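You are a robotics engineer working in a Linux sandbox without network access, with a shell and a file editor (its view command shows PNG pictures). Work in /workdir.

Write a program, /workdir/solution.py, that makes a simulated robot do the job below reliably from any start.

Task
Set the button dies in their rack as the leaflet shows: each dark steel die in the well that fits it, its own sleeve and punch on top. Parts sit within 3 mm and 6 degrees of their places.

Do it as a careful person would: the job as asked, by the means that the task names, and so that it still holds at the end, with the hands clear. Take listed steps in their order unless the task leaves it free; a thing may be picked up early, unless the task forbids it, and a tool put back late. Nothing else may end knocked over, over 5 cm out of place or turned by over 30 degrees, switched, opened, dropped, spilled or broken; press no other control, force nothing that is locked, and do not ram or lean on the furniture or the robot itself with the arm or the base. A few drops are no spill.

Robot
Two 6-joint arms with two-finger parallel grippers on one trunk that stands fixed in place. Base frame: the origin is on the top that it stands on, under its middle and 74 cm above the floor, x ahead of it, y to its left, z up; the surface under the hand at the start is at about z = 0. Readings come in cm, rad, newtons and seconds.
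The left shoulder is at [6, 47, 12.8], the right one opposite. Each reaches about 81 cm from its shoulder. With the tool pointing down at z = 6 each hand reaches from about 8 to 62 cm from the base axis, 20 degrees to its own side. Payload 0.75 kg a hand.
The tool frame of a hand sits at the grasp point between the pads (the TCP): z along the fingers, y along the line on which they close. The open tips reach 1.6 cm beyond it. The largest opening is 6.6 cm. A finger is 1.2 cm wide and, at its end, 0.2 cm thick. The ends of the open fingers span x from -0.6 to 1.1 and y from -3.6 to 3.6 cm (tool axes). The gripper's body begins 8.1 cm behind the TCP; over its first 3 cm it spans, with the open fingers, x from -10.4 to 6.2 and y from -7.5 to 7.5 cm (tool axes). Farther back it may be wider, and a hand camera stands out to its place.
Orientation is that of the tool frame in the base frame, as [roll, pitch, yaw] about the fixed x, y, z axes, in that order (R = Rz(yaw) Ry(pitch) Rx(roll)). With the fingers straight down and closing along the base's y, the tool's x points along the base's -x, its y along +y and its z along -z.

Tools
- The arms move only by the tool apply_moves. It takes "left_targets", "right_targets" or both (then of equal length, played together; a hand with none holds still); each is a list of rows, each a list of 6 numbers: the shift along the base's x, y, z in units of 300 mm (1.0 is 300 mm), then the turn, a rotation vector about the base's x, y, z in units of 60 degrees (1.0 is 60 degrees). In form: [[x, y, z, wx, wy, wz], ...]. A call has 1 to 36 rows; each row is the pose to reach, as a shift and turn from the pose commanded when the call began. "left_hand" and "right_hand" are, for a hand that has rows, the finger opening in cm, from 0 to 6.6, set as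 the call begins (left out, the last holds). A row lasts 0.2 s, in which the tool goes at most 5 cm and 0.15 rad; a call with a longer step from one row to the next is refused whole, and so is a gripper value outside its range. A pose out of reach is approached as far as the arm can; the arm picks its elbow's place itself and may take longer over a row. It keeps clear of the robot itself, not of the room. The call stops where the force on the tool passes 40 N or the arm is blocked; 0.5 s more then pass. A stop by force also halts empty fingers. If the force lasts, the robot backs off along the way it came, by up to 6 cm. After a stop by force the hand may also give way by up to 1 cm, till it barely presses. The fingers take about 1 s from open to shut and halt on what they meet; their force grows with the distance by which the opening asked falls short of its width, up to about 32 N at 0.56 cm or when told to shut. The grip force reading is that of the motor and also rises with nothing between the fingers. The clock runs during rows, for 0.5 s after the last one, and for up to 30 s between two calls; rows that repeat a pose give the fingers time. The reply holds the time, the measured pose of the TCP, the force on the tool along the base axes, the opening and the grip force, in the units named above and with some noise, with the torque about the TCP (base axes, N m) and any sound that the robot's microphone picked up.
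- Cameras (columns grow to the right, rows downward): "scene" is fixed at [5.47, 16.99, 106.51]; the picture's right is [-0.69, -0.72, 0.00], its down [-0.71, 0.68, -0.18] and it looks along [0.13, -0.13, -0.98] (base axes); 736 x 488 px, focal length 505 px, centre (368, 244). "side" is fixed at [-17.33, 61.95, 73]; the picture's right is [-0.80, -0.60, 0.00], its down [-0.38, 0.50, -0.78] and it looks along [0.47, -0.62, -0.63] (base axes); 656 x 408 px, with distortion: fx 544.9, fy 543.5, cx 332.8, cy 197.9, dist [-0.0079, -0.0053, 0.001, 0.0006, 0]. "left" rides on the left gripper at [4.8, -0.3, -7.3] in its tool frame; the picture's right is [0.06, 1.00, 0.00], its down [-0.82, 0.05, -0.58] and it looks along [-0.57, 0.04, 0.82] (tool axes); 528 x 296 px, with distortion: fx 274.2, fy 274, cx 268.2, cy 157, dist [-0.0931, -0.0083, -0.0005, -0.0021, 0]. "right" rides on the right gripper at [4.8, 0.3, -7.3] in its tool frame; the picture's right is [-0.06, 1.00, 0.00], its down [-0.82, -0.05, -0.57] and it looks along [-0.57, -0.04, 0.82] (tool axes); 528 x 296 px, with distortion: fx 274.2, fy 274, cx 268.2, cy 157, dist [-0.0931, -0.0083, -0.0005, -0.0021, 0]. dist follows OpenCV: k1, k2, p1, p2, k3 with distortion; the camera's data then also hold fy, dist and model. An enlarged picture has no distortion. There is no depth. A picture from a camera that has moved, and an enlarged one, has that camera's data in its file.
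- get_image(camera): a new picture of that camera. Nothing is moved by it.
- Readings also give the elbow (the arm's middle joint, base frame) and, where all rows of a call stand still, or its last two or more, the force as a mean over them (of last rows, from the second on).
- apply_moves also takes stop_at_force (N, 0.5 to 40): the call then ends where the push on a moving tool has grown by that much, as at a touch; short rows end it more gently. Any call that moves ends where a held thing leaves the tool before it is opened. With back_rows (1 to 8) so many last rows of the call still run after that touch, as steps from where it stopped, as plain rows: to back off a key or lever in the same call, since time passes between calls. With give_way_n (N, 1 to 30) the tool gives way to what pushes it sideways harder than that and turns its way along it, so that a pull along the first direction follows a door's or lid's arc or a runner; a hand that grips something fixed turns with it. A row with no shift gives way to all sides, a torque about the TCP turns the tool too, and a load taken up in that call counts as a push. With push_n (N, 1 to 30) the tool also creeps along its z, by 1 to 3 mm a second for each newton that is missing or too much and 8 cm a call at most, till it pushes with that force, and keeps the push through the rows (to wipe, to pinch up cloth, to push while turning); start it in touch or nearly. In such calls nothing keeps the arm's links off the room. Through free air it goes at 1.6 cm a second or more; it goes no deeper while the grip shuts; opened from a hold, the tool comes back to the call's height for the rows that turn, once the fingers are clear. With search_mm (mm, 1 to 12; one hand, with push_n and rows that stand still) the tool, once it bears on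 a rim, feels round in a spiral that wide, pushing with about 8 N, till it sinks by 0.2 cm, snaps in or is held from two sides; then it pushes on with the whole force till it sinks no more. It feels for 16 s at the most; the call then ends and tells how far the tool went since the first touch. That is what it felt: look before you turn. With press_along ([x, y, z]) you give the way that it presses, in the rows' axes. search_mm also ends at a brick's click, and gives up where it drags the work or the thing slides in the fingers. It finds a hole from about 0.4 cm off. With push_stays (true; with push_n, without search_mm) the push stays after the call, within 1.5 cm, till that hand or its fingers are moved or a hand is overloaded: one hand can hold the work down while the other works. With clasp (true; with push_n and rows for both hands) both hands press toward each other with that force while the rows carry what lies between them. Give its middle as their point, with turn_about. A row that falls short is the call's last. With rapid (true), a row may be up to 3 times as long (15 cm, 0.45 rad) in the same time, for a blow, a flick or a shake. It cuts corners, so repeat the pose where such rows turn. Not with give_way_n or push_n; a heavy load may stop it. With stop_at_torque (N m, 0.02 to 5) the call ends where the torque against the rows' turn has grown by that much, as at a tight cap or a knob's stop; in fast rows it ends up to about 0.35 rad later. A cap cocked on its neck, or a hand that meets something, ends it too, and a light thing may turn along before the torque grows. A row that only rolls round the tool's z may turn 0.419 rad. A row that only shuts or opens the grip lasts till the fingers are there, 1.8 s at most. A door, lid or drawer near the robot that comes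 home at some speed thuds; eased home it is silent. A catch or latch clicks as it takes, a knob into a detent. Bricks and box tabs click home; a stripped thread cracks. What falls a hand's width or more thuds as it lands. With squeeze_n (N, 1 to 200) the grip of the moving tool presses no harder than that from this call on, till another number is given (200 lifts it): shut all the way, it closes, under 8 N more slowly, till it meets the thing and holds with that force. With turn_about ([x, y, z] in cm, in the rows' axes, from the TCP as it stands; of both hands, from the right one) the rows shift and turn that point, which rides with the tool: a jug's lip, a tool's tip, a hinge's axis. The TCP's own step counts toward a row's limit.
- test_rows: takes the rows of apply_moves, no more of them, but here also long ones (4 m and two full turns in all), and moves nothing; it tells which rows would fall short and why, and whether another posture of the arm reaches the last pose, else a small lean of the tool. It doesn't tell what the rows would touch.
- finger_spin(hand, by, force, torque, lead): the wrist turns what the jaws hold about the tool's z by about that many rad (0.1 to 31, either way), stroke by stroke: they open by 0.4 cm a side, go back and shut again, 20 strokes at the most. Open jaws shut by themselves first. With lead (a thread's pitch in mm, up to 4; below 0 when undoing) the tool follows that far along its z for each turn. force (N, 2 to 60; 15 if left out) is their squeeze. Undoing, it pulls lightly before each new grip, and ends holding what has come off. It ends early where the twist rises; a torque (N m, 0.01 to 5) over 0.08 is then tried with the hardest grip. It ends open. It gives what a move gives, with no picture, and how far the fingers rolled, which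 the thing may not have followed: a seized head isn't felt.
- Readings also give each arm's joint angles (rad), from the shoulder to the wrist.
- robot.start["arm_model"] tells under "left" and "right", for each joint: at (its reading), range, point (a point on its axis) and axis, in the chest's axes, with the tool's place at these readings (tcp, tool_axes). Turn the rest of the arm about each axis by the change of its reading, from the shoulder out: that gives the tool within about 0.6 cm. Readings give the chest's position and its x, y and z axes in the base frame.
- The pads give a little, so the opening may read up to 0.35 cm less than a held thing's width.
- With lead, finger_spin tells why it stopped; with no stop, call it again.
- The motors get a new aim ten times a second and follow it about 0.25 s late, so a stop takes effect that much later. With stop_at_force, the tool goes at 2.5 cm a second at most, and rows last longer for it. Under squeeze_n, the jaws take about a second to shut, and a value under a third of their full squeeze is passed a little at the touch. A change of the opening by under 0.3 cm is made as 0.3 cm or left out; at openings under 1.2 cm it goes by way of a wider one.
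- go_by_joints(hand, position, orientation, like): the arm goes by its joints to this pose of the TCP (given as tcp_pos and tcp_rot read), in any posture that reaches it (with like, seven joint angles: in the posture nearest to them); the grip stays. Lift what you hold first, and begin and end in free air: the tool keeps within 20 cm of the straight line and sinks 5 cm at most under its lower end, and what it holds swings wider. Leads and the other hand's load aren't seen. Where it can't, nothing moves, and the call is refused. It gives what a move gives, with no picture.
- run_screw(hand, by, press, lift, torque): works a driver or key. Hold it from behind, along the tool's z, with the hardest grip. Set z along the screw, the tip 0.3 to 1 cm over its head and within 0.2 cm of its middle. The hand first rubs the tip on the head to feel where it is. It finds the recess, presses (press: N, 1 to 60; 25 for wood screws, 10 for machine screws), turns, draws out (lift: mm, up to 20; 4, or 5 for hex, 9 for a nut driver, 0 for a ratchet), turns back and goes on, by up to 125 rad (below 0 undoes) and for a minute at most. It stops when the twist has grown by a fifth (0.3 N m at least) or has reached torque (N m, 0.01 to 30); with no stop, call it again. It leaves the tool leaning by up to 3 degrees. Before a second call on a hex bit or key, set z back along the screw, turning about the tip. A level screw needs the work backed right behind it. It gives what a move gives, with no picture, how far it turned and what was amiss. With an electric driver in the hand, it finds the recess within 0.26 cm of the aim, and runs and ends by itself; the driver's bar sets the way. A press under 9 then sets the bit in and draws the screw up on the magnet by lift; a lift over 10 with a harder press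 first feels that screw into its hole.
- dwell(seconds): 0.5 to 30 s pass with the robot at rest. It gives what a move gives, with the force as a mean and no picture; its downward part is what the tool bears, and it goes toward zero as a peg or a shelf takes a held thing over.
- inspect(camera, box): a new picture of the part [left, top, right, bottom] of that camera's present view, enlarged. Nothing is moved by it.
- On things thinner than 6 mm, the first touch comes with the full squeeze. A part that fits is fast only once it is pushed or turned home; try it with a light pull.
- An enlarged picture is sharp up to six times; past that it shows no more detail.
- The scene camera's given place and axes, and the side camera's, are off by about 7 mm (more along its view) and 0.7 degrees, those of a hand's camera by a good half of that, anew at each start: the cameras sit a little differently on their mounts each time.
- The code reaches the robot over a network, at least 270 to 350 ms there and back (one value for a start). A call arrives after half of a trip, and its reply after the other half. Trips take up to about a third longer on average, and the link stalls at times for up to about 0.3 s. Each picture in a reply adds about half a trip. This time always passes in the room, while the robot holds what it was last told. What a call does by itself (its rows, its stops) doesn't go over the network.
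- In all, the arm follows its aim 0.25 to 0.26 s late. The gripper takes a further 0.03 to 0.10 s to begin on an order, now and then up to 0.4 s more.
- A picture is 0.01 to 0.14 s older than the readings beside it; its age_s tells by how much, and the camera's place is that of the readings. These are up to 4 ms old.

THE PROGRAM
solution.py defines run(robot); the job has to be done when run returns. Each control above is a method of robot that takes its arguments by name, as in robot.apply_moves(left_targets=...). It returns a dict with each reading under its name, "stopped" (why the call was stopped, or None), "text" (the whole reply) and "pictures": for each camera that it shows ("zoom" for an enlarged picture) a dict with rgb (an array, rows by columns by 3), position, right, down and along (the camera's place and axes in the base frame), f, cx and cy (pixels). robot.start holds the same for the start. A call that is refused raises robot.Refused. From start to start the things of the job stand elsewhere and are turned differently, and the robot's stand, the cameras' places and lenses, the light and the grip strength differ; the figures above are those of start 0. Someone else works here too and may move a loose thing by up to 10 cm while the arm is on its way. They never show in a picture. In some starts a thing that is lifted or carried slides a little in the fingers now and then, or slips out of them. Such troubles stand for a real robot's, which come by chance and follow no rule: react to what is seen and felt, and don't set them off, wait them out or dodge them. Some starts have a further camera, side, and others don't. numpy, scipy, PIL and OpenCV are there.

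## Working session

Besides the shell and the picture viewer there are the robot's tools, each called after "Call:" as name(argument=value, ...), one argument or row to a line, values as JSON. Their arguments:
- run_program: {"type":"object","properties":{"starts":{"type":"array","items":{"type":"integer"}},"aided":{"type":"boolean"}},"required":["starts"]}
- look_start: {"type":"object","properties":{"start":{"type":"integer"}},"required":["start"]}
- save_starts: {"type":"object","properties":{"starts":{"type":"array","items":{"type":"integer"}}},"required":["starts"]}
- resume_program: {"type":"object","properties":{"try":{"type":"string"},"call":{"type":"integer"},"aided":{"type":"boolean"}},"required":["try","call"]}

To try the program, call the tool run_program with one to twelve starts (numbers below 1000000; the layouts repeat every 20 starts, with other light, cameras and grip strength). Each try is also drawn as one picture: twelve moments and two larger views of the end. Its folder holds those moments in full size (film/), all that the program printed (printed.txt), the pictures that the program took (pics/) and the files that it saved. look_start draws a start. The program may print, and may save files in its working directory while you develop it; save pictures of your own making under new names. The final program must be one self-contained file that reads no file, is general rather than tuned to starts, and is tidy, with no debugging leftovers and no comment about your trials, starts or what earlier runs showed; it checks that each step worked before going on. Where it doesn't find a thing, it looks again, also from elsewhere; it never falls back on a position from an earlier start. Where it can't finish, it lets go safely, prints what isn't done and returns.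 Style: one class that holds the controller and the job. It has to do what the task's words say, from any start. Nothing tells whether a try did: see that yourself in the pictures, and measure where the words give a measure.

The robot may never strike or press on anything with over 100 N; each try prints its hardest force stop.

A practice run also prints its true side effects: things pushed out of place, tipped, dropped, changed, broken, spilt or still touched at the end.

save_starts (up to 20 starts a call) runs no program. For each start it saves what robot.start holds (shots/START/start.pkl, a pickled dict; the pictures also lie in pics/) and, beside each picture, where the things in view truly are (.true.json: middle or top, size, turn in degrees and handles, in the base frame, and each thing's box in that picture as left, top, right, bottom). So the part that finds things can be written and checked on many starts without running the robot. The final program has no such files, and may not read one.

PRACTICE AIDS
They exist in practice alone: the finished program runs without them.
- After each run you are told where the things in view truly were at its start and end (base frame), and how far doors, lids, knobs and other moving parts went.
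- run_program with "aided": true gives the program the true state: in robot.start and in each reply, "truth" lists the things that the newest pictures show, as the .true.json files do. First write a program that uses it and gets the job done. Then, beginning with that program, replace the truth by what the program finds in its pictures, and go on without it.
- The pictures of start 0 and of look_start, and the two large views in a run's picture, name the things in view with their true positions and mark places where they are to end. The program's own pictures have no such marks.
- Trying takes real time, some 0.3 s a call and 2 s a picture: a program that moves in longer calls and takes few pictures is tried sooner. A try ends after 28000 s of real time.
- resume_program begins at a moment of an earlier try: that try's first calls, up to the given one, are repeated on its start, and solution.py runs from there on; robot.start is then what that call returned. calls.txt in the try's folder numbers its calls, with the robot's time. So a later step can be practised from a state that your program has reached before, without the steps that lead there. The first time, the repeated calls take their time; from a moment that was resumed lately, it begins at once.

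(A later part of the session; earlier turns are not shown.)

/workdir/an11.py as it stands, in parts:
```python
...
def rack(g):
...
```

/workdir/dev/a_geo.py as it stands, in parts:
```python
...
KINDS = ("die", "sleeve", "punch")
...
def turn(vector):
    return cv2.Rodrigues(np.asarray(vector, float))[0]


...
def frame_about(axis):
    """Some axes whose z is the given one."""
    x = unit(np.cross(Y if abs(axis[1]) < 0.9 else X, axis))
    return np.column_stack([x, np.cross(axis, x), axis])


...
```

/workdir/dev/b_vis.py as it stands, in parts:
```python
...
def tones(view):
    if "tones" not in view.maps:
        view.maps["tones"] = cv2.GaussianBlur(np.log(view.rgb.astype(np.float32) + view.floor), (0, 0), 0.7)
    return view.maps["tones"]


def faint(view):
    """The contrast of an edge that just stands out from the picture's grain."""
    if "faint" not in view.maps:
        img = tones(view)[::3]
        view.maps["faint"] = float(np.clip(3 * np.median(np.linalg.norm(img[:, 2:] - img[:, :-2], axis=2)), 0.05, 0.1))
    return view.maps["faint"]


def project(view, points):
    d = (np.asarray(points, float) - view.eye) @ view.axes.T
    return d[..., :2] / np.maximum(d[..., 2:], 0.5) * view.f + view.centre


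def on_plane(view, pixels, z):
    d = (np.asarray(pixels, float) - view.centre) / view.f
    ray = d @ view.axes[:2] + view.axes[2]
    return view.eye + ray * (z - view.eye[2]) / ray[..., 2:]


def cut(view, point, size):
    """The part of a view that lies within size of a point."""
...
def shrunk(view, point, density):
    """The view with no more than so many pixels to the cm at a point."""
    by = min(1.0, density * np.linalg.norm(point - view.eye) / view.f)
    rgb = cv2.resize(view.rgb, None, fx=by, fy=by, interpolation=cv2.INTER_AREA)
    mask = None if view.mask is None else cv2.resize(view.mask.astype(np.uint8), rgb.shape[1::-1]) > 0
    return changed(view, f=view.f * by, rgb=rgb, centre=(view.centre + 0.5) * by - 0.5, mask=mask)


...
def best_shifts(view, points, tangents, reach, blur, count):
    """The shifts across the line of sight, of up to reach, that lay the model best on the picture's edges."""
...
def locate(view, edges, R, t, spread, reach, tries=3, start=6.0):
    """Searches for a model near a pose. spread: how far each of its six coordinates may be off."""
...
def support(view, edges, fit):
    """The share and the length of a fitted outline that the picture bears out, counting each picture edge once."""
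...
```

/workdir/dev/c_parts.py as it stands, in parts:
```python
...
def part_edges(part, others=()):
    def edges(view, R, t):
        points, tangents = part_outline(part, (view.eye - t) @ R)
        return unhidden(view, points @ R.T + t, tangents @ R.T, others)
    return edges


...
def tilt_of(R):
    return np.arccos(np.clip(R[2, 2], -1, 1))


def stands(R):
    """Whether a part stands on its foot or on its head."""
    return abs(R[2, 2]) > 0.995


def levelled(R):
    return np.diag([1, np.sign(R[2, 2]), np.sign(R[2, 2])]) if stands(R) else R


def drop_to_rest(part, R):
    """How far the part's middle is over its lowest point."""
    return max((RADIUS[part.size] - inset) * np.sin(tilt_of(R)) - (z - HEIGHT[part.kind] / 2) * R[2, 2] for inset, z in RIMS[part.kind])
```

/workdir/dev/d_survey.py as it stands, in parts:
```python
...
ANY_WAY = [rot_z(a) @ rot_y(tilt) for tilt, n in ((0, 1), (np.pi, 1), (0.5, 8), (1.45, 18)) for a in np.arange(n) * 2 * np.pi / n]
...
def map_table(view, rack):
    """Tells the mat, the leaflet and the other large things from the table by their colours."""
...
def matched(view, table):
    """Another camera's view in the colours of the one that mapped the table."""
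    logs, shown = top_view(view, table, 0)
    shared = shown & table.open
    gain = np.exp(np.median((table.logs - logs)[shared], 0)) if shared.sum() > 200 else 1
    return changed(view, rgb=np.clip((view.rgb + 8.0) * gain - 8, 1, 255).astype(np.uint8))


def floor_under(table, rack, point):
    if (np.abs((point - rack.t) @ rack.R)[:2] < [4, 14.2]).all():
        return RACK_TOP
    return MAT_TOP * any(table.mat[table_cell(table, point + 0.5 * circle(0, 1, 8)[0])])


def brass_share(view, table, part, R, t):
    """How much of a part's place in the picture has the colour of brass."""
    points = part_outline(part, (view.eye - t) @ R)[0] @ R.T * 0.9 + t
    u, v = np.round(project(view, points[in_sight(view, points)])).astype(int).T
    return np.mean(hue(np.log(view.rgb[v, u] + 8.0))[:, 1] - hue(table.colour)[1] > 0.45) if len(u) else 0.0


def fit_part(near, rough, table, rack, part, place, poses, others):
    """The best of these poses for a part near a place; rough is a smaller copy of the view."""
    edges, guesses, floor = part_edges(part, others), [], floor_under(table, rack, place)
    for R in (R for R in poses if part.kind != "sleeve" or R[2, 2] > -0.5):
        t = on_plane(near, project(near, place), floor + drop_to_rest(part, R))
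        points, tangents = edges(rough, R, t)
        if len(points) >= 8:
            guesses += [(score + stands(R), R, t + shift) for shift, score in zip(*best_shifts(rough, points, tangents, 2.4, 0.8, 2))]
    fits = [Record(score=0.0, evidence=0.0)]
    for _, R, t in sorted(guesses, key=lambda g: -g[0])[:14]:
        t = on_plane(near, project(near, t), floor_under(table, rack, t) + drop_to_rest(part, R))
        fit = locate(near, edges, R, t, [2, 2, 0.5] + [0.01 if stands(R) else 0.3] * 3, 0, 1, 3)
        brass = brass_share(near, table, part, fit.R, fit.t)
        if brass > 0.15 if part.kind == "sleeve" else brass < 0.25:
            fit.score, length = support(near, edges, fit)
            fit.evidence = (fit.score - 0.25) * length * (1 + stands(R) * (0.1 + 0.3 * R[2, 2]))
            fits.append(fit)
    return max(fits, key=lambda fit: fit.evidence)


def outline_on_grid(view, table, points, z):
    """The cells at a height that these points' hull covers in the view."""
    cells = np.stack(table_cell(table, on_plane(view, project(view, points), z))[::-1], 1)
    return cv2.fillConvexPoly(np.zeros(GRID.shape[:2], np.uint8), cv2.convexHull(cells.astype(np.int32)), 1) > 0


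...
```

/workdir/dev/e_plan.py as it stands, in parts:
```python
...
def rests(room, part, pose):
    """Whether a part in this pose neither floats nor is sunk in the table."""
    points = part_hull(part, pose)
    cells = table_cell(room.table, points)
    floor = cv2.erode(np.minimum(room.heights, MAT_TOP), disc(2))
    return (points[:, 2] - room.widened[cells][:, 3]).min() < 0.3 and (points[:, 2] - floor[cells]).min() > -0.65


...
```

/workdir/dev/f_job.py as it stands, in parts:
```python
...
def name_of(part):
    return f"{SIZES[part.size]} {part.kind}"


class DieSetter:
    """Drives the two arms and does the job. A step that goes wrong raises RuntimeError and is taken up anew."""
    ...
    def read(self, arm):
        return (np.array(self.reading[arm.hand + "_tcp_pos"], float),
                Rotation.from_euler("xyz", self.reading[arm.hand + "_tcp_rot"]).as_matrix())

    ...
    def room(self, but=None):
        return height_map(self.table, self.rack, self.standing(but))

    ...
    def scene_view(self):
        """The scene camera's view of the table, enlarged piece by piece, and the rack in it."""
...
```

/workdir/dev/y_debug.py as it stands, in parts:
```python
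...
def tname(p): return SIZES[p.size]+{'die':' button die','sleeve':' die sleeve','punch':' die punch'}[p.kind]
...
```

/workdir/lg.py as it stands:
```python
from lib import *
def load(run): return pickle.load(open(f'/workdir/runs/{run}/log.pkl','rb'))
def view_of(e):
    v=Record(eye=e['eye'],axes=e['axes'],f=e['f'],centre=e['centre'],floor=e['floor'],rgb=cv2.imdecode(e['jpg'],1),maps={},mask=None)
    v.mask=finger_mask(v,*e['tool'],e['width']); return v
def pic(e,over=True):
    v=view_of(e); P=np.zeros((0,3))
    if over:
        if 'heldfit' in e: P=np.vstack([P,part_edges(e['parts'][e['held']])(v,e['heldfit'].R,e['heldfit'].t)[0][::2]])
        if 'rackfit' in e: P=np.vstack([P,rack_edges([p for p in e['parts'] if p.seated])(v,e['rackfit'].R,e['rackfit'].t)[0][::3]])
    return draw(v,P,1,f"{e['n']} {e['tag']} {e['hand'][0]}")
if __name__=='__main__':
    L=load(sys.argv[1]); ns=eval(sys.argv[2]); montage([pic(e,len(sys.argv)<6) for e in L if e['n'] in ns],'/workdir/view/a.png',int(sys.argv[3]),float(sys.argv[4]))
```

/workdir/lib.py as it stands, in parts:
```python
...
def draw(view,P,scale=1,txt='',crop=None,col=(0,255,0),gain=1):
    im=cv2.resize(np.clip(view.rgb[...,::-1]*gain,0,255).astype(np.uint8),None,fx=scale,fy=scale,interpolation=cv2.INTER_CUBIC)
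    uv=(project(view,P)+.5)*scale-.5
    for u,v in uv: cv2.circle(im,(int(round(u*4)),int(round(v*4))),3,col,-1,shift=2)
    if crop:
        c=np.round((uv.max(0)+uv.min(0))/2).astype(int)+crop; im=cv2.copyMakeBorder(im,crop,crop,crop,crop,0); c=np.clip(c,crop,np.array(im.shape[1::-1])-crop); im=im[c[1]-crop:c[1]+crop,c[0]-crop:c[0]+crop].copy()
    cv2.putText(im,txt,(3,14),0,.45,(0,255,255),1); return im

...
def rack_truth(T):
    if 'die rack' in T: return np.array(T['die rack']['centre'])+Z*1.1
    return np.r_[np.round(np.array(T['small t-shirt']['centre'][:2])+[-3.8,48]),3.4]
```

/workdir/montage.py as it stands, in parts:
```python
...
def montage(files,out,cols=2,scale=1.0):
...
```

```bash
cd /workdir && cat > rp.py <<'E'
from lg import *
import json,glob,copy
def picture(path):
    d=json.load(open(path[:-4]+'.json')); d['rgb']=cv2.imread(path)[...,::-1].copy(); return d
def scene_calls(run): return [int(p.split('/')[-1][:3]) for p in sorted(glob.glob(f'/workdir/runs/{run}/pics/*_scene.png'))][1:]
class Fake:
    Refused=KeyError
    def __init__(s,run): s.run=run; s.n=0
    def get_image(s,camera): return {'pictures':{'scene':picture(f'/workdir/runs/{s.run}/pics/{s.n:03d}_scene.png')}}
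    def inspect(s,camera,box): s.n+=1; return {'pictures':{'zoom':picture(f'/workdir/runs/{s.run}/pics/{s.n:03d}_zoom.png')}}
def setter(run):
    s=DieSetter.__new__(DieSetter); s.robot=Fake(run); s.arms=[]; s.rack=s.table=s.scene_drop=None; s.decoys=[]
    s.parts=[Record(kind=k,size=i,R=None,t=None,sure=False,seated=False,tries=0,misses=0) for k in KINDS for i in range(5)]
    s.robot.n=scene_calls(run)[0]; return s
def table_pic(tb):
    im=np.clip(np.exp(tb.logs)-8,0,255).astype(np.uint8)[...,::-1].copy()
    for m,c in ((tb.mat,(0,255,0)),(tb.clutter,(0,0,255)),(tb.open,(255,255,0))):
        cv2.drawContours(im,cv2.findContours(m.astype(np.uint8),cv2.RETR_LIST,cv2.CHAIN_APPROX_NONE)[0],-1,c,1)
    return im
E
cat > t15.py <<'E'
from rp import *
run='017_start106'; s=setter(run); view,s.rack=s.scene_view(); s.table=map_table(view,s.rack); cv2.imwrite('view/b.png',cv2.resize(table_pic(s.table),None,fx=1.6,fy=1.6))
for e in load(run):
    if e['n'] in (24,40):
        s.parts=e['parts']; place=e['point']; v=matched(view_of(e),s.table); near=shrunk(cut(v,place,6),place,24)
        for part in s.parts[:3]:
            fit=fit_part(near,shrunk(near,place,9),s.table,s.rack,part,place,ANY_WAY,[s.rack]); print(e['n'],part.size,'%.2f %.2f'%(fit.score,fit.evidence),fit.t,np.degrees(tilt_of(fit.R)),rests(s.room(s.parts[0]),part,fit),fit.t[2]-drop_to_rest(part,fit.R))
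E
python3 t15.py
```

```text
24 0 0.49 3.51 [42.85 -3.49  1.5 ] 94.77255595701985 True 0.16031805399767385
24 1 0.52 4.68 [43.   -2.79  1.42] 88.26699634175019 True -0.1690992880510951
24 2 0.47 4.16 [42.95 -4.46  1.78] 91.49656729368701 True -0.026034327614674835
40 0 0.59 5.18 [43.14 -9.4   1.6 ] 85.38365194603541 True 0.18904464257455267
40 1 0.60 7.45 [43.32 -9.37  1.68] 78.31622704455833 True -0.14024726215467886
40 2 0.37 3.97 [42.74 -9.61  1.54] 0.26441404914149425 True -0.11852487250440258
```

View /workdir/view/b.png

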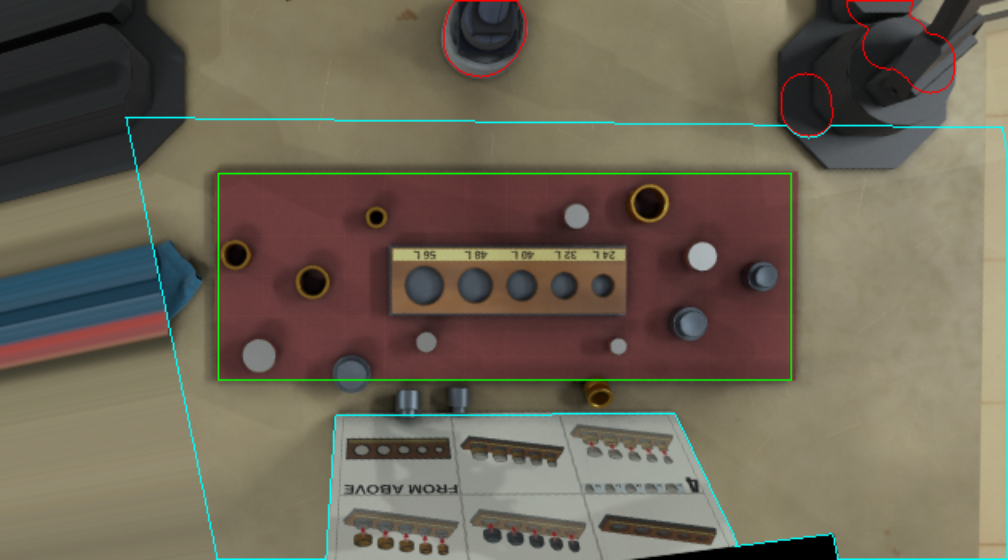

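```bash
cd /workdir && cat > t15.py <<'E'
from rp import *
run='017_start106'; s=setter(run); view,s.rack=s.scene_view(); s.table=map_table(view,s.rack); ims=[]
for e in load(run):
    if e['n'] in (24,40):
        s.parts=e['parts']; place=e['point']; v=matched(view_of(e),s.table); near=shrunk(cut(v,place,4),place,24)
        ims.append(draw(near,np.zeros((0,3)),3,'',gain=1.5))
        for part in s.parts[:2]:
            fit=fit_part(near,shrunk(near,place,9),s.table,s.rack,part,place,ANY_WAY,[s.rack]); ims.append(draw(near,part_edges(part)(near,fit.R,fit.t)[0],3,'%d %.2f'%(part.size,fit.score),gain=1.5))
        print(near.f/np.linalg.norm(place-near.eye),faint(near))
montage(ims,'view/a.png',3,1)
E
python3 t15.py
```

```text
18.35294798588401 0.10000000149011612
17.474551114518928 0.10000000149011612
```

View /workdir/view/a.png

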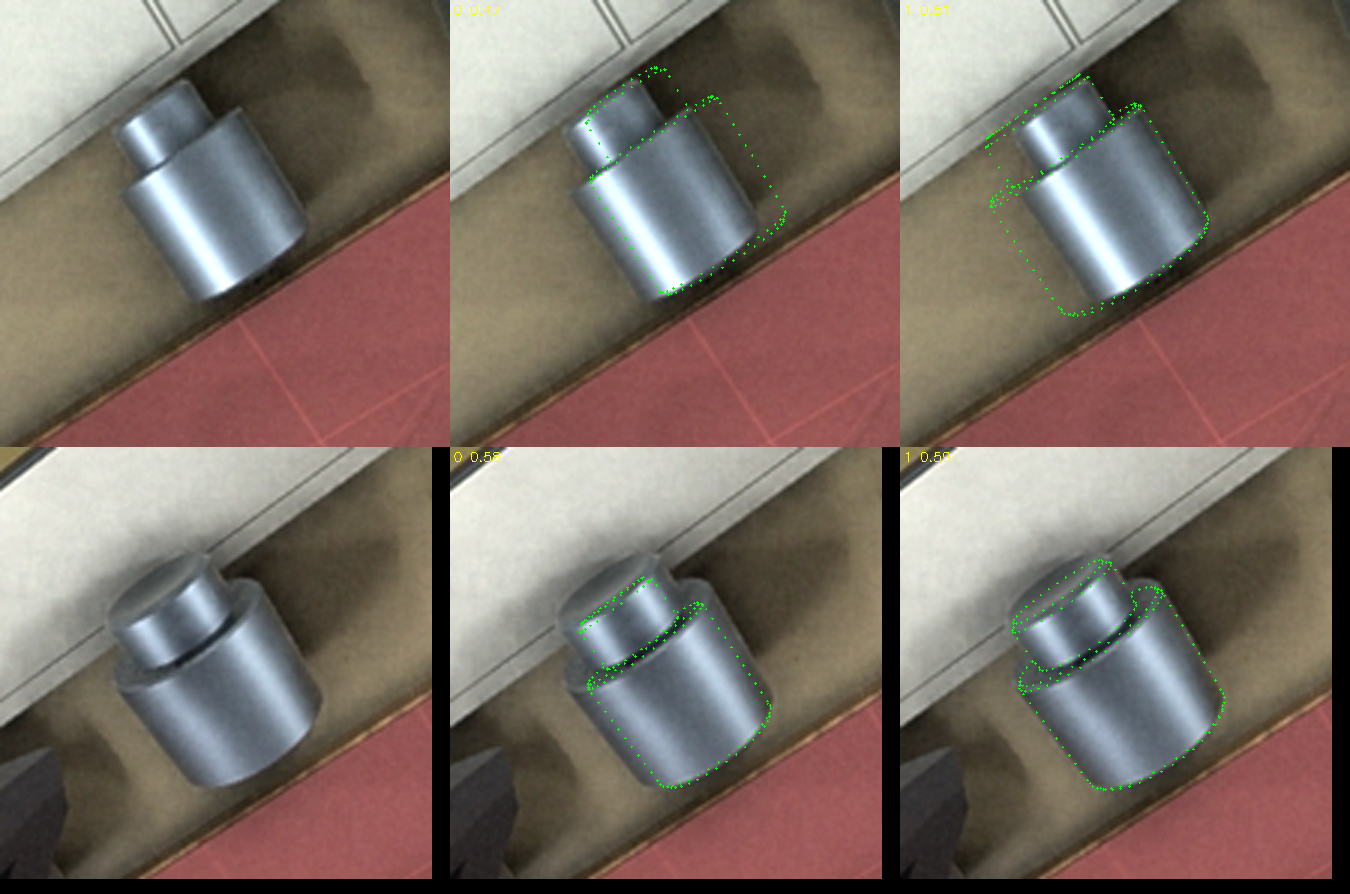

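```bash
cd /workdir && cat > t16.py <<'E'
from rp import *
cv2.setNumThreads(1)
out=[]
for run in sorted(p.split('/')[-1] for p in glob.glob('runs/'+sys.argv[1])):
    L=load(run); s=setter(run); view,s.rack=s.scene_view(); s.table=map_table(view,s.rack)
    T0=L[0]['truth']; off=s.rack.t-rack_truth(T0)
    for e in L:
        if e['tag'] in('examine','take'):
            tr=[(np.linalg.norm((np.array(t['centre'])+off-e['point'])[:2]),n,t) for n,t in e['truth'].items() if n in NAMES]
            d,n,t=min(tr,key=lambda x:x[0])
            if e['tag']=='take' and t['tilt']<5: continue
            out.append(dict(e,run=run,off=off,near=(d,n,t)))
    pickle.dump(s.table,open(f'cache/tb_{run}.pkl','wb'))
pickle.dump(out,open(f'cache/ex_{sys.argv[2]}.pkl','wb')); print(len(out))
for e in out: print(e['run'][-3:],e['n'],e['tag'][0],'%.1f'%e['near'][0],e['near'][1],e['near'][2]['tilt'],end=' | ')
print(); print(out[0]['near'][2])
E
python3 t16.py "01[67]_*" a
```

```text
Traceback (most recent call last):
  File "/workdir/t16.py", line 5, in <module>
    L=load(run); s=setter(run); view,s.rack=s.scene_view(); s.table=map_table(view,s.rack)
                                            ~~~~~~~~~~~~^^
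  File "/workdir/dev/f_job.py", line 229, in scene_view
    view = stitched([self.robot.inspect(camera="scene", box=np.r_[tile * size, (tile + 1) * size].tolist())["pictures"]["zoom"] for tile in tiles])
                     ~~~~~~~~~~~~~~~~~~^^^^^^^^^^^^^^^^^^^^^^^^^^^^^^^^^^^^^^^^^^^^^^^^^^^^^^^^^^^^^^^^^^^^
  File "/workdir/rp.py", line 10, in inspect
    def inspect(s,camera,box): s.n+=1; return {'pictures':{'zoom':picture(f'/workdir/runs/{s.run}/pics/{s.n:03d}_zoom.png')}}
                                                                  ~~~~~~~^^^^^^^^^^^^^^^^^^^^^^^^^^^^^^^^^^^^^^^^^^^^^^^^^^
  File "/workdir/rp.py", line 4, in picture
    d=json.load(open(path[:-4]+'.json')); d['rgb']=cv2.imread(path)[...,::-1].copy(); return d
                ~~~~^^^^^^^^^^^^^^^^^^^
FileNotFoundError: [Errno 2] No such file or directory: '/workdir/runs/017_start101/pics/014_zoom.json'
```

```bash
cd /workdir && ls runs/017_start101/pics | grep png | head -24 | tr '\n' ' '; head -18 runs/017_start101/calls.txt | tr '\n' ';'; head -3 runs/017_start101/trace.txt; echo; ls runs/017_start106/pics | grep png | head -24 | tr '\n' ' ';head -18 runs/017_start106/calls.txt | tr '\n' ';'
```

```text
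000_left.png 000_right.png 000_scene.png 000_side.png 004_scene.png 005_zoom.png 006_zoom.png 007_zoom.png 008_zoom.png 009_zoom.png 010_zoom.png 011_zoom.png 012_zoom.png 013_zoom.png 015_zoom.png 016_zoom.png 020_zoom.png 022_zoom.png 025_zoom.png 027_zoom.png 030_zoom.png 038_zoom.png 042_zoom.png 044_zoom.png 1 4.3 s apply_moves;2 8.2 s apply_moves;3 8.6 s get_image;4 9.6 s inspect;5 10.2 s inspect;6 10.7 s inspect;7 11.3 s inspect;8 11.8 s inspect;9 12.4 s inspect;10 13.0 s inspect;11 13.6 s inspect;12 14.1 s inspect;13 14.6 s inspect;14 15.2 s inspect;15 50.2 s apply_moves;16 52.1 s apply_moves;17 52.5 s inspect;18 54.5 s apply_moves;   0    0.0 STEP tiny die 1 None None true[22.8 15.5  2.9]/0 real 0
  14    8.2   survey [29.85 -2.76  3.4 ] missing [] seated 0
  14    8.2 STEP tiny die 2 [22.65 14.75  2.77] 0 true[22.8 15.5  2.9]/0 real 155

000_left.png 000_right.png 000_scene.png 000_side.png 004_scene.png 005_zoom.png 006_zoom.png 007_zoom.png 008_zoom.png 009_zoom.png 010_zoom.png 011_zoom.png 012_zoom.png 013_zoom.png 014_zoom.png 018_zoom.png 020_zoom.png 023_zoom.png 025_zoom.png 028_zoom.png 032_scene.png 033_zoom.png 034_zoom.png 035_zoom.png 1 3.7 s apply_moves;2 8.3 s apply_moves;3 8.5 s get_image;4 9.5 s inspect;5 9.9 s inspect;6 10.4 s inspect;7 10.8 s inspect;8 11.2 s inspect;9 11.7 s inspect;10 12.1 s inspect;11 12.5 s inspect;12 13.0 s inspect;13 13.4 s inspect;14 49.7 s apply_moves;15 51.5 s apply_moves;16 51.8 s inspect;17 53.7 s apply_moves;18 54.0 s inspect;
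```

```bash
cd /workdir && python3 - <<'E'
s=open('rp.py').read()
s=s.replace("    def inspect(s,camera,box): s.n+=1; return","    def inspect(s,camera,box):\n        s.n=min(k for k in (int(p.split('/')[-1][:3]) for p in glob.glob(f'/workdir/runs/{s.run}/pics/*_zoom.png')) if k>s.n); return")
open('rp.py','w').write(s)
E
python3 t16.py "01[67]_*" a
```

```text
86
t10 43 e 0.2 tiny button die 90 | t10 45 t 0.1 tiny button die 90 | t10 361 e 0.2 tiny die sleeve 90 | t10 363 e 0.1 tiny die sleeve 90 | t10 365 e 0.0 tiny die sleeve 90 | 100 201 e 6.6 small die sleeve 0 | 100 300 e 0.2 large die punch 90 | 100 302 t 0.4 large die punch 90 | 100 304 e 0.4 large die punch 90 | 100 307 t 0.5 large die punch 90 | 101 149 e 0.1 small button die 90 | 101 152 t 0.7 small button die 90 | 101 167 t 0.1 small button die 90 | 101 400 e 0.1 tiny die punch 0 | 101 406 e 2.1 small button die 0 | 101 410 e 0.5 small button die 0 | 101 420 e 0.1 small die sleeve 0 | 101 431 e 0.2 small button die 0 | 101 441 e 0.1 small button die 0 | 102 104 e 0.3 small button die 90 | 102 106 t 0.3 small button die 90 | 102 140 e 0.3 small die sleeve 90 | 102 142 t 0.1 small die sleeve 90 | 102 156 t 0.2 small die sleeve 180 | 103 97 e 0.2 small button die 75 | 103 99 t 0.1 small button die 75 | 103 113 t 0.1 small button die 90 | 103 371 e 0.1 giant button die 0 | 103 376 e 3.8 giant button die 0 | 103 383 e 3.3 giant button die 0 | 103 422 e 0.1 tiny button die 0 | 103 427 e 1.5 tiny button die 0 | 103 437 e 0.2 tiny button die 0 | 103 441 e 2.5 tiny button die 0 | 104 302 e 0.1 tiny die punch 92 | 104 304 t 0.2 tiny die punch 92 | 104 321 t 0.2 tiny die punch 90 | 104 359 e 0.3 large die punch 77 | 104 362 t 0.5 large die punch 77 | 105 332 e 0.1 large die punch 90 | 105 334 t 0.1 large die punch 90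 | 106 24 e 0.6 tiny button die 90 | 106 40 e 0.1 small button die 72 | 106 42 t 0.1 small button die 72 | 106 44 e 0.1 small button die 72 | 106 46 t 0.2 small button die 72 | 106 48 e 0.2 small button die 72 | 106 50 t 0.2 small button die 72 | 106 52 e 0.2 small button die 72 | 106 54 t 0.2 small button die 72 | 106 56 e 0.2 small button die 72 | 106 72 e 9.3 medium die sleeve 0 | 106 86 e 11.6 medium die sleeve 0 | 106 109 e 8.5 medium die punch 0 | 106 113 e 8.1 medium die punch 0 | 106 127 e 8.4 medium die punch 0 | 106 141 e 7.1 medium die punch 0 | 106 155 e 11.0 medium die punch 0 | 106 159 e 10.1 medium die punch 0 | 106 339 e 9.3 giant die punch 0 | 107 41 e 0.3 medium button die 90 | 107 43 t 0.6 medium button die 90 | 107 194 e 0.3 small die sleeve 90 | 107 196 t 0.4 small die sleeve 90 | 107 211 t 0.3 small die sleeve 180 | 108 156 e 0.3 small die sleeve 90 | 108 158 t 0.5 small die sleeve 90 | 108 337 e 0.1 small die punch 90 | 108 339 t 0.2 small die punch 90 | 108 355 t 0.3 small die punch 90 | 108 425 e 1.1 tiny die punch 180 | 108 427 t 0.2 tiny die punch 180 | 108 440 t 0.1 tiny die punch 180 | 109 294 e 0.1 tiny die punch 77 | 109 300 t 0.2 tiny die punch 77 | 109 314 t 0.6 tiny die punch 77 | 111 28 t 5.7 medium die punch 77 | 111 30 e 5.7 medium die punch 77 | 111 316 e 0.3 medium die punch 77 | 111 318 t 0.4 medium die punch 77 | 111 332 t 0.2 medium die punch 90 | 112 189 e 0.1 tiny die sleeve 90 | 112 192 t 0.0 tiny die sleeve 90 | 112 206 t 0.4 tiny die sleeve 180 | 112 345 e 0.1 large die punch 90 | 112 347 t 0.3 large die punch 90 | 
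{'name': 'tiny button die', 'centre': [30.0, 15.3, 2.5], 'size': [2.6, 2.6, 3.3], 'yaw': 0.0, 'tilt': 90, 'foot_top_z': [0.8, 4.2]}
```

```bash
cd /workdir && python3 - <<'E'
p='dev/d_survey.py'; s=open(p).read()
a=s.index('def fit_part'); b=s.index('def outline_on_grid')
s=s[:a]+'''def fit_part(near, rough, table, rack, part, place, poses, others, polish=0):
    """The best of these poses for a part near a place; rough is a smaller copy of the view."""
    edges, guesses, floor = part_edges(part, others), [], floor_under(table, rack, place)

    def settle(R, t):
        t = on_plane(near, project(near, t), floor_under(table, rack, t) + drop_to_rest(part, R))
        fit = locate(near, edges, R, t, [2, 2, 0.5] + [0.01 if stands(R) else 0.3] * 3, 0, 1, 3)
        brass = brass_share(near, table, part, fit.R, fit.t)
        fit.score, length = support(near, edges, fit) if (brass > 0.15 if part.kind == "sleeve" else brass < 0.25) else (0, 0)
        fit.evidence = (fit.score - 0.25) * length * (1 + stands(R) * (0.1 + 0.3 * R[2, 2]))
        return fit
    for R in (R for R in poses if part.kind != "sleeve" or R[2, 2] > -0.5):
        t = on_plane(near, project(near, place), floor + drop_to_rest(part, R))
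        points, tangents = edges(rough, R, t)
        if len(points) >= 8:
            guesses += [(score + stands(R), R, t + shift) for shift, score in zip(*best_shifts(rough, points, tangents, 2.4, 0.8, 2))]
    fits = [Record(R=np.eye(3), t=place, score=0.0, evidence=0.0)] + [settle(R, t) for _, R, t in sorted(guesses, key=lambda g: -g[0])[:14]]
    for _ in range(polish):
        for fit in sorted(fits, key=lambda fit: -fit.evidence)[:2]:
            axes = frame_about(fit.R[:, 2]).T
            fits += [settle(levelled(fit.R), fit.t + by * axis) for axis in near.axes[:2] for by in (-0.6, -0.3, 0.3, 0.6)]
            fits += [settle(turn(by * axis) @ fit.R, fit.t) for axis in axes[:2] for by in (-0.25, 0.25)]
    return max(fits, key=lambda fit: fit.evidence)


'''+s[b:]
open(p,'w').write(s)
E
cat > t17.py <<'E'
from rp import *
cv2.setNumThreads(1)
E=[e for e in pickle.load(open('cache/ex_a.pkl','rb')) if e['tag']=='examine'][int(sys.argv[1])::2]
for e in E:
    tb=pickle.load(open(f"cache/tb_{e['run']}.pkl",'rb')); place=e['point']; v=matched(view_of(e),tb); near=shrunk(cut(v,place,6),place,24); rough=shrunk(near,place,9); t0=time.time()
    d,n,t=e['near']; res=[]
    others=[p for p in e['parts'] if p.t is not None and 2.5<np.linalg.norm(p.t-place)<7]+[e['rack']]
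    for part in e['parts']:
        res.append((fit_part(near,rough,tb,e['rack'],part,place,ANY_WAY,others),part))
    res.sort(key=lambda r:-r[0].evidence); first=f"{name_of(res[0][1])} {res[0][0].score:.2f}"
    res=[(fit_part(near,rough,tb,e['rack'],part,place,ANY_WAY,others,2),part) for f,part in res[:6]]; res.sort(key=lambda r:-r[0].evidence)
    f,p=res[0]; ok=tname(p.kind,p.size)==n
    print(e['run'][-3:],e['n'],'%4.1f'%d,'%-17s'%n,'%3d'%t['tilt'],'|','OK ' if ok else '-- ','%-13s'%name_of(p),'s%.2f e%.1f'%(f.score,f.evidence),f.t-e['off']-t['centre'],'%.0f'%np.degrees(tilt_of(f.R)),'| 2nd',name_of(res[1][1]),'s%.2f e%.1f'%(res[1][0].score,res[1][0].evidence),'| raw',first,'%.0fs'%(time.time()-t0),flush=True)
E
(python3 t17.py 0 > o0.txt & python3 t17.py 1 > o1.txt; wait; cat o0.txt o1.txt | sort -k1,1 -k2,2n)
```

```text
100 201  6.6 small die sleeve    0 | --  giant die     s0.33 e2.0 [-7.02  1.06  0.5 ] 79 | 2nd medium die s0.32 e1.4 | raw medium die 0.32 8s
100 300  0.2 large die punch    90 | --  medium punch  s0.65 e5.7 [ 0.38 -0.16  0.06] 93 | 2nd large punch s0.52 e5.1 | raw medium punch 0.63 7s
100 304  0.4 large die punch    90 | OK  large punch   s0.59 e5.6 [ 0.21 -0.07  0.07] 89 | 2nd medium punch s0.59 e4.9 | raw medium punch 0.57 7s
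101 149  0.1 small button die   90 | OK  small die     s0.80 e9.1 [0.54 0.45 0.08] 90 | 2nd tiny die s0.78 e7.7 | raw small die 0.79 8s
101 400  0.1 tiny die punch      0 | --  small sleeve  s0.54 e8.5 [ 0.18 -0.21 -3.26] 0 | 2nd medium die s0.50 e8.2 | raw small sleeve 0.53 10s
101 406  2.1 small button die    0 | --  small sleeve  s0.77 e22.6 [0.01 0.03 2.03] 0 | 2nd medium sleeve s0.65 e18.3 | raw small sleeve 0.77 10s
101 410  0.5 small button die    0 | --  medium sleeve s0.64 e17.8 [ 0.19 -0.04 -0.04] 0 | 2nd small sleeve s0.63 e14.3 | raw medium sleeve 0.64 13s
101 420  0.1 small die sleeve    0 | --  medium sleeve s0.62 e16.7 [ 0.24 -0.22 -1.91] 0 | 2nd small sleeve s0.71 e12.9 | raw medium sleeve 0.62 13s
101 431  0.2 small button die    0 | --  medium sleeve s0.62 e15.4 [ 0.33 -0.25 -0.01] 0 | 2nd large sleeve s0.50 e12.0 | raw medium sleeve 0.61 14s
101 441  0.1 small button die    0 | --  medium sleeve s0.65 e17.9 [ 0.24 -0.16  0.03] 0 | 2nd small sleeve s0.72 e13.3 | raw medium sleeve 0.65 13s
102 104  0.3 small button die   90 | OK  small die     s0.86 e10.0 [-0.28  0.19  0.22] 89 | 2nd tiny die s0.79 e7.8 | raw small die 0.86 8s
102 140  0.3 small die sleeve   90 | OK  small sleeve  s0.80 e7.9 [ 0.07 -0.1   0.06] 91 | 2nd tiny sleeve s0.45 e6.5 | raw small sleeve 0.80 8s
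103 97  0.2 small button die   75 | OK  small die     s0.68 e9.9 [-0.05 -0.01 -0.01] 76 | 2nd medium die s0.52 e6.9 | raw small die 0.68 8s
103 371  0.1 giant button die    0 | --  giant punch   s0.70 e9.9 [ 0.01 -0.11  3.25] 4 | 2nd giant die s0.48 e7.3 | raw giant die 0.48 10s
103 376  3.8 giant button die    0 | --  giant punch   s0.62 e6.1 [-3.04 -1.22  1.36] 88 | 2nd large punch s0.57 e5.1 | raw giant punch 0.55 13s
103 383  3.3 giant button die    0 | --  giant punch   s0.60 e6.4 [-2.95 -1.51  1.64] 85 | 2nd large punch s0.62 e5.6 | raw giant punch 0.60 12s
103 422  0.1 tiny button die     0 | --  medium punch  s0.70 e7.2 [-0.02  0.07  0.45] 0 | 2nd small sleeve s0.75 e7.1 | raw medium punch 0.70 11s
103 427  1.5 tiny button die     0 | --  medium punch  s0.66 e8.6 [-0.07  0.02  0.22] 179 | 2nd small sleeve s0.62 e6.8 | raw medium punch 0.65 10s
103 437  0.2 tiny button die     0 | --  small punch   s0.67 e6.5 [ 0.24 -0.27  0.69] 0 | 2nd large punch s0.58 e5.6 | raw small punch 0.65 10s
103 441  2.5 tiny button die     0 | --  small punch   s0.90 e6.4 [-0.23  0.42  0.91] 0 | 2nd large punch s0.61 e5.9 | raw small punch 0.90 10s
104 302  0.1 tiny die punch     92 | OK  tiny punch    s0.75 e5.6 [ 0.15  0.11 -0.1 ] 94 | 2nd giant die s0.43 e4.8 | raw tiny punch 0.74 8s
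104 359  0.3 large die punch    77 | OK  large punch   s0.75 e9.5 [-0.48  0.25 -0.01] 76 | 2nd giant punch s0.63 e8.0 | raw large punch 0.75 7s
105 332  0.1 large die punch    90 | OK  large punch   s0.65 e6.5 [ 0.01  0.06 -0.06] 90 | 2nd medium punch s0.69 e6.4 | raw large punch 0.65 7s
106 24  0.6 tiny button die    90 | --  large die     s0.45 e5.8 [ 0.59 -0.81  1.48] 83 | 2nd giant die s0.48 e5.5 | raw large die 0.44 10s
106 40  0.1 small button die   72 | OK  small die     s0.71 e10.4 [0.18 0.07 0.05] 73 | 2nd tiny die s0.57 e6.4 | raw small die 0.60 8s
106 44  0.1 small button die   72 | OK  small die     s0.69 e10.3 [0.2  0.07 0.15] 72 | 2nd medium die s0.53 e7.3 | raw small die 0.69 9s
106 48  0.2 small button die   72 | OK  small die     s0.71 e10.6 [0.19 0.09 0.08] 73 | 2nd medium die s0.54 e7.5 | raw small die 0.70 9s
106 52  0.2 small button die   72 | OK  small die     s0.71 e10.7 [0.2  0.11 0.18] 72 | 2nd medium die s0.53 e7.3 | raw small die 0.71 9s
106 56  0.2 small button die   72 | OK  small die     s0.72 e10.8 [0.17 0.09 0.06] 72 | 2nd tiny die s0.58 e6.5 | raw small die 0.71 9s
106 72  9.3 medium die sleeve   0 | --  medium die    s0.37 e2.9 [ 3.13 -9.55 -0.59] 85 | 2nd giant punch s0.39 e2.8 | raw medium die 0.37 8s
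106 86 11.6 medium die sleeve   0 | --  tiny die      s0.44 e2.7 [ 2.62 -8.89 -1.39] 93 | 2nd small die s0.40 e2.5 | raw tiny die 0.37 7s
106 109  8.5 medium die punch    0 | --  small die     s0.56 e8.7 [ 8.07 -1.04  1.65] 0 | 2nd tiny die s0.57 e7.5 | raw small die 0.55 8s
106 113  8.1 medium die punch    0 | --  medium die    s0.51 e8.9 [ 8.16 -1.2   0.13] 0 | 2nd small punch s0.86 e8.5 | raw small punch 0.85 9s
106 127  8.4 medium die punch    0 | --  tiny die      s0.56 e7.3 [ 7.97 -1.03  3.39] 0 | 2nd small die s0.51 e7.2 | raw small die 0.50 10s
106 141  7.1 medium die punch    0 | --  large punch   s0.57 e5.2 [5.28 4.58 1.86] 87 | 2nd medium punch s0.61 e5.2 | raw medium punch 0.58 9s
106 155 11.0 medium die punch    0 | --  small die     s0.59 e9.8 [ 7.77 -6.51  2.86] 0 | 2nd medium punch s0.88 e9.6 | raw small die 0.59 8s
106 159 10.1 medium die punch    0 | --  small die     s0.57 e9.3 [ 7.73 -6.24  2.89] 4 | 2nd medium punch s0.83 e9.1 | raw small die 0.57 9s
106 339  9.3 giant die punch     0 | --  giant die     s0.40 e3.0 [10.95 -2.85  1.12] 84 | 2nd large die s0.36 e2.1 | raw giant die 0.38 9s
107 41  0.3 medium button die  90 | OK  medium die    s0.68 e8.1 [-0.6   0.02 -0.02] 91 | 2nd small die s0.63 e6.4 | raw medium die 0.68 10s
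107 194  0.3 small die sleeve   90 | OK  small sleeve  s0.67 e7.1 [-0.36 -0.05 -0.04] 90 | 2nd tiny sleeve s0.64 e5.8 | raw small sleeve 0.67 8s
108 156  0.3 small die sleeve   90 | OK  small sleeve  s0.74 e7.1 [ 0.52 -0.08  0.08] 88 | 2nd tiny sleeve s0.70 e5.7 | raw small sleeve 0.74 9s
108 337  0.1 small die punch    90 | OK  small punch   s0.85 e7.7 [ 0.12 -0.21  0.11] 89 | 2nd medium punch s0.65 e5.9 | raw small punch 0.83 8s
108 425  1.1 tiny die punch    180 | OK  tiny punch    s0.80 e8.6 [ 0.17 -0.09  0.06] 179 | 2nd tiny die s0.46 e4.8 | raw tiny punch 0.75 13s
109 294  0.1 tiny die punch     77 | OK  tiny punch    s0.86 e6.8 [-0.    0.23 -0.06] 77 | 2nd small punch s0.65 e5.2 | raw tiny punch 0.86 9s
111 30  5.7 medium die punch   77 | --  giant die     s0.37 e2.9 [0.12 8.4  1.56] 92 | 2nd small punch s0.44 e2.1 | raw giant die 0.33 10s
111 316  0.3 medium die punch   77 | OK  medium punch  s0.76 e8.7 [ 0.24 -0.28  0.04] 77 | 2nd small punch s0.63 e5.7 | raw medium punch 0.76 8s
112 189  0.1 tiny die sleeve    90 | OK  tiny sleeve   s0.64 e5.7 [ 0.09 -0.04  0.17] 87 | 2nd large die s0.48 e4.8 | raw tiny sleeve 0.66 9s
112 345  0.1 large die punch    90 | OK  large punch   s0.66 e6.5 [0.26 0.13 0.07] 89 | 2nd giant punch s0.56 e5.5 | raw large punch 0.64 8s
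t10 43  0.2 tiny button die    90 | OK  tiny die      s0.71 e6.8 [-0.09  0.05  0.12] 90 | 2nd small die s0.55 e4.8 | raw tiny die 0.70 9s
t10 361  0.2 tiny die sleeve    90 | OK  tiny sleeve   s0.70 e5.7 [-0.08  0.01 -0.02] 92 | 2nd giant die s0.49 e5.1 | raw tiny sleeve 0.70 10s
t10 363  0.1 tiny die sleeve    90 | OK  tiny sleeve   s0.70 e5.7 [-0.04  0.01 -0.12] 88 | 2nd small sleeve s0.58 e4.8 | raw tiny sleeve 0.70 9s
t10 365  0.0 tiny die sleeve    90 | OK  tiny sleeve   s0.70 e5.7 [-0.06  0.02 -0.09] 93 | 2nd small sleeve s0.57 e4.6 | raw tiny sleeve 0.68 10s
```

```bash
cd /workdir && cat > t18.py <<'E'
from rp import *
E=[e for e in pickle.load(open('cache/ex_a.pkl','rb')) if e['tag']=='examine' and (e['run'][-3:],e['n']) in [('106',24),('106',40),('100',300),('104',302),('104',359),('105',332),('109',294),('111',316),('112',189),('107',41),('108',425),('106',109)]]
ims=[]
for e in E:
    tb=pickle.load(open(f"cache/tb_{e['run']}.pkl",'rb')); place=e['point']; v=matched(view_of(e),tb); near=cut(v,place,3.6)
    t=tones(near); c=np.clip(128+300*(t-t.mean(2,keepdims=True)),0,255).astype(np.uint8)
    for im in (near.rgb,c): ims.append(cv2.resize(im[...,::-1],(210,210),interpolation=cv2.INTER_CUBIC))
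montage(ims,'view/a.png',6,1)
E
python3 t18.py
```

```text
(no output)
```

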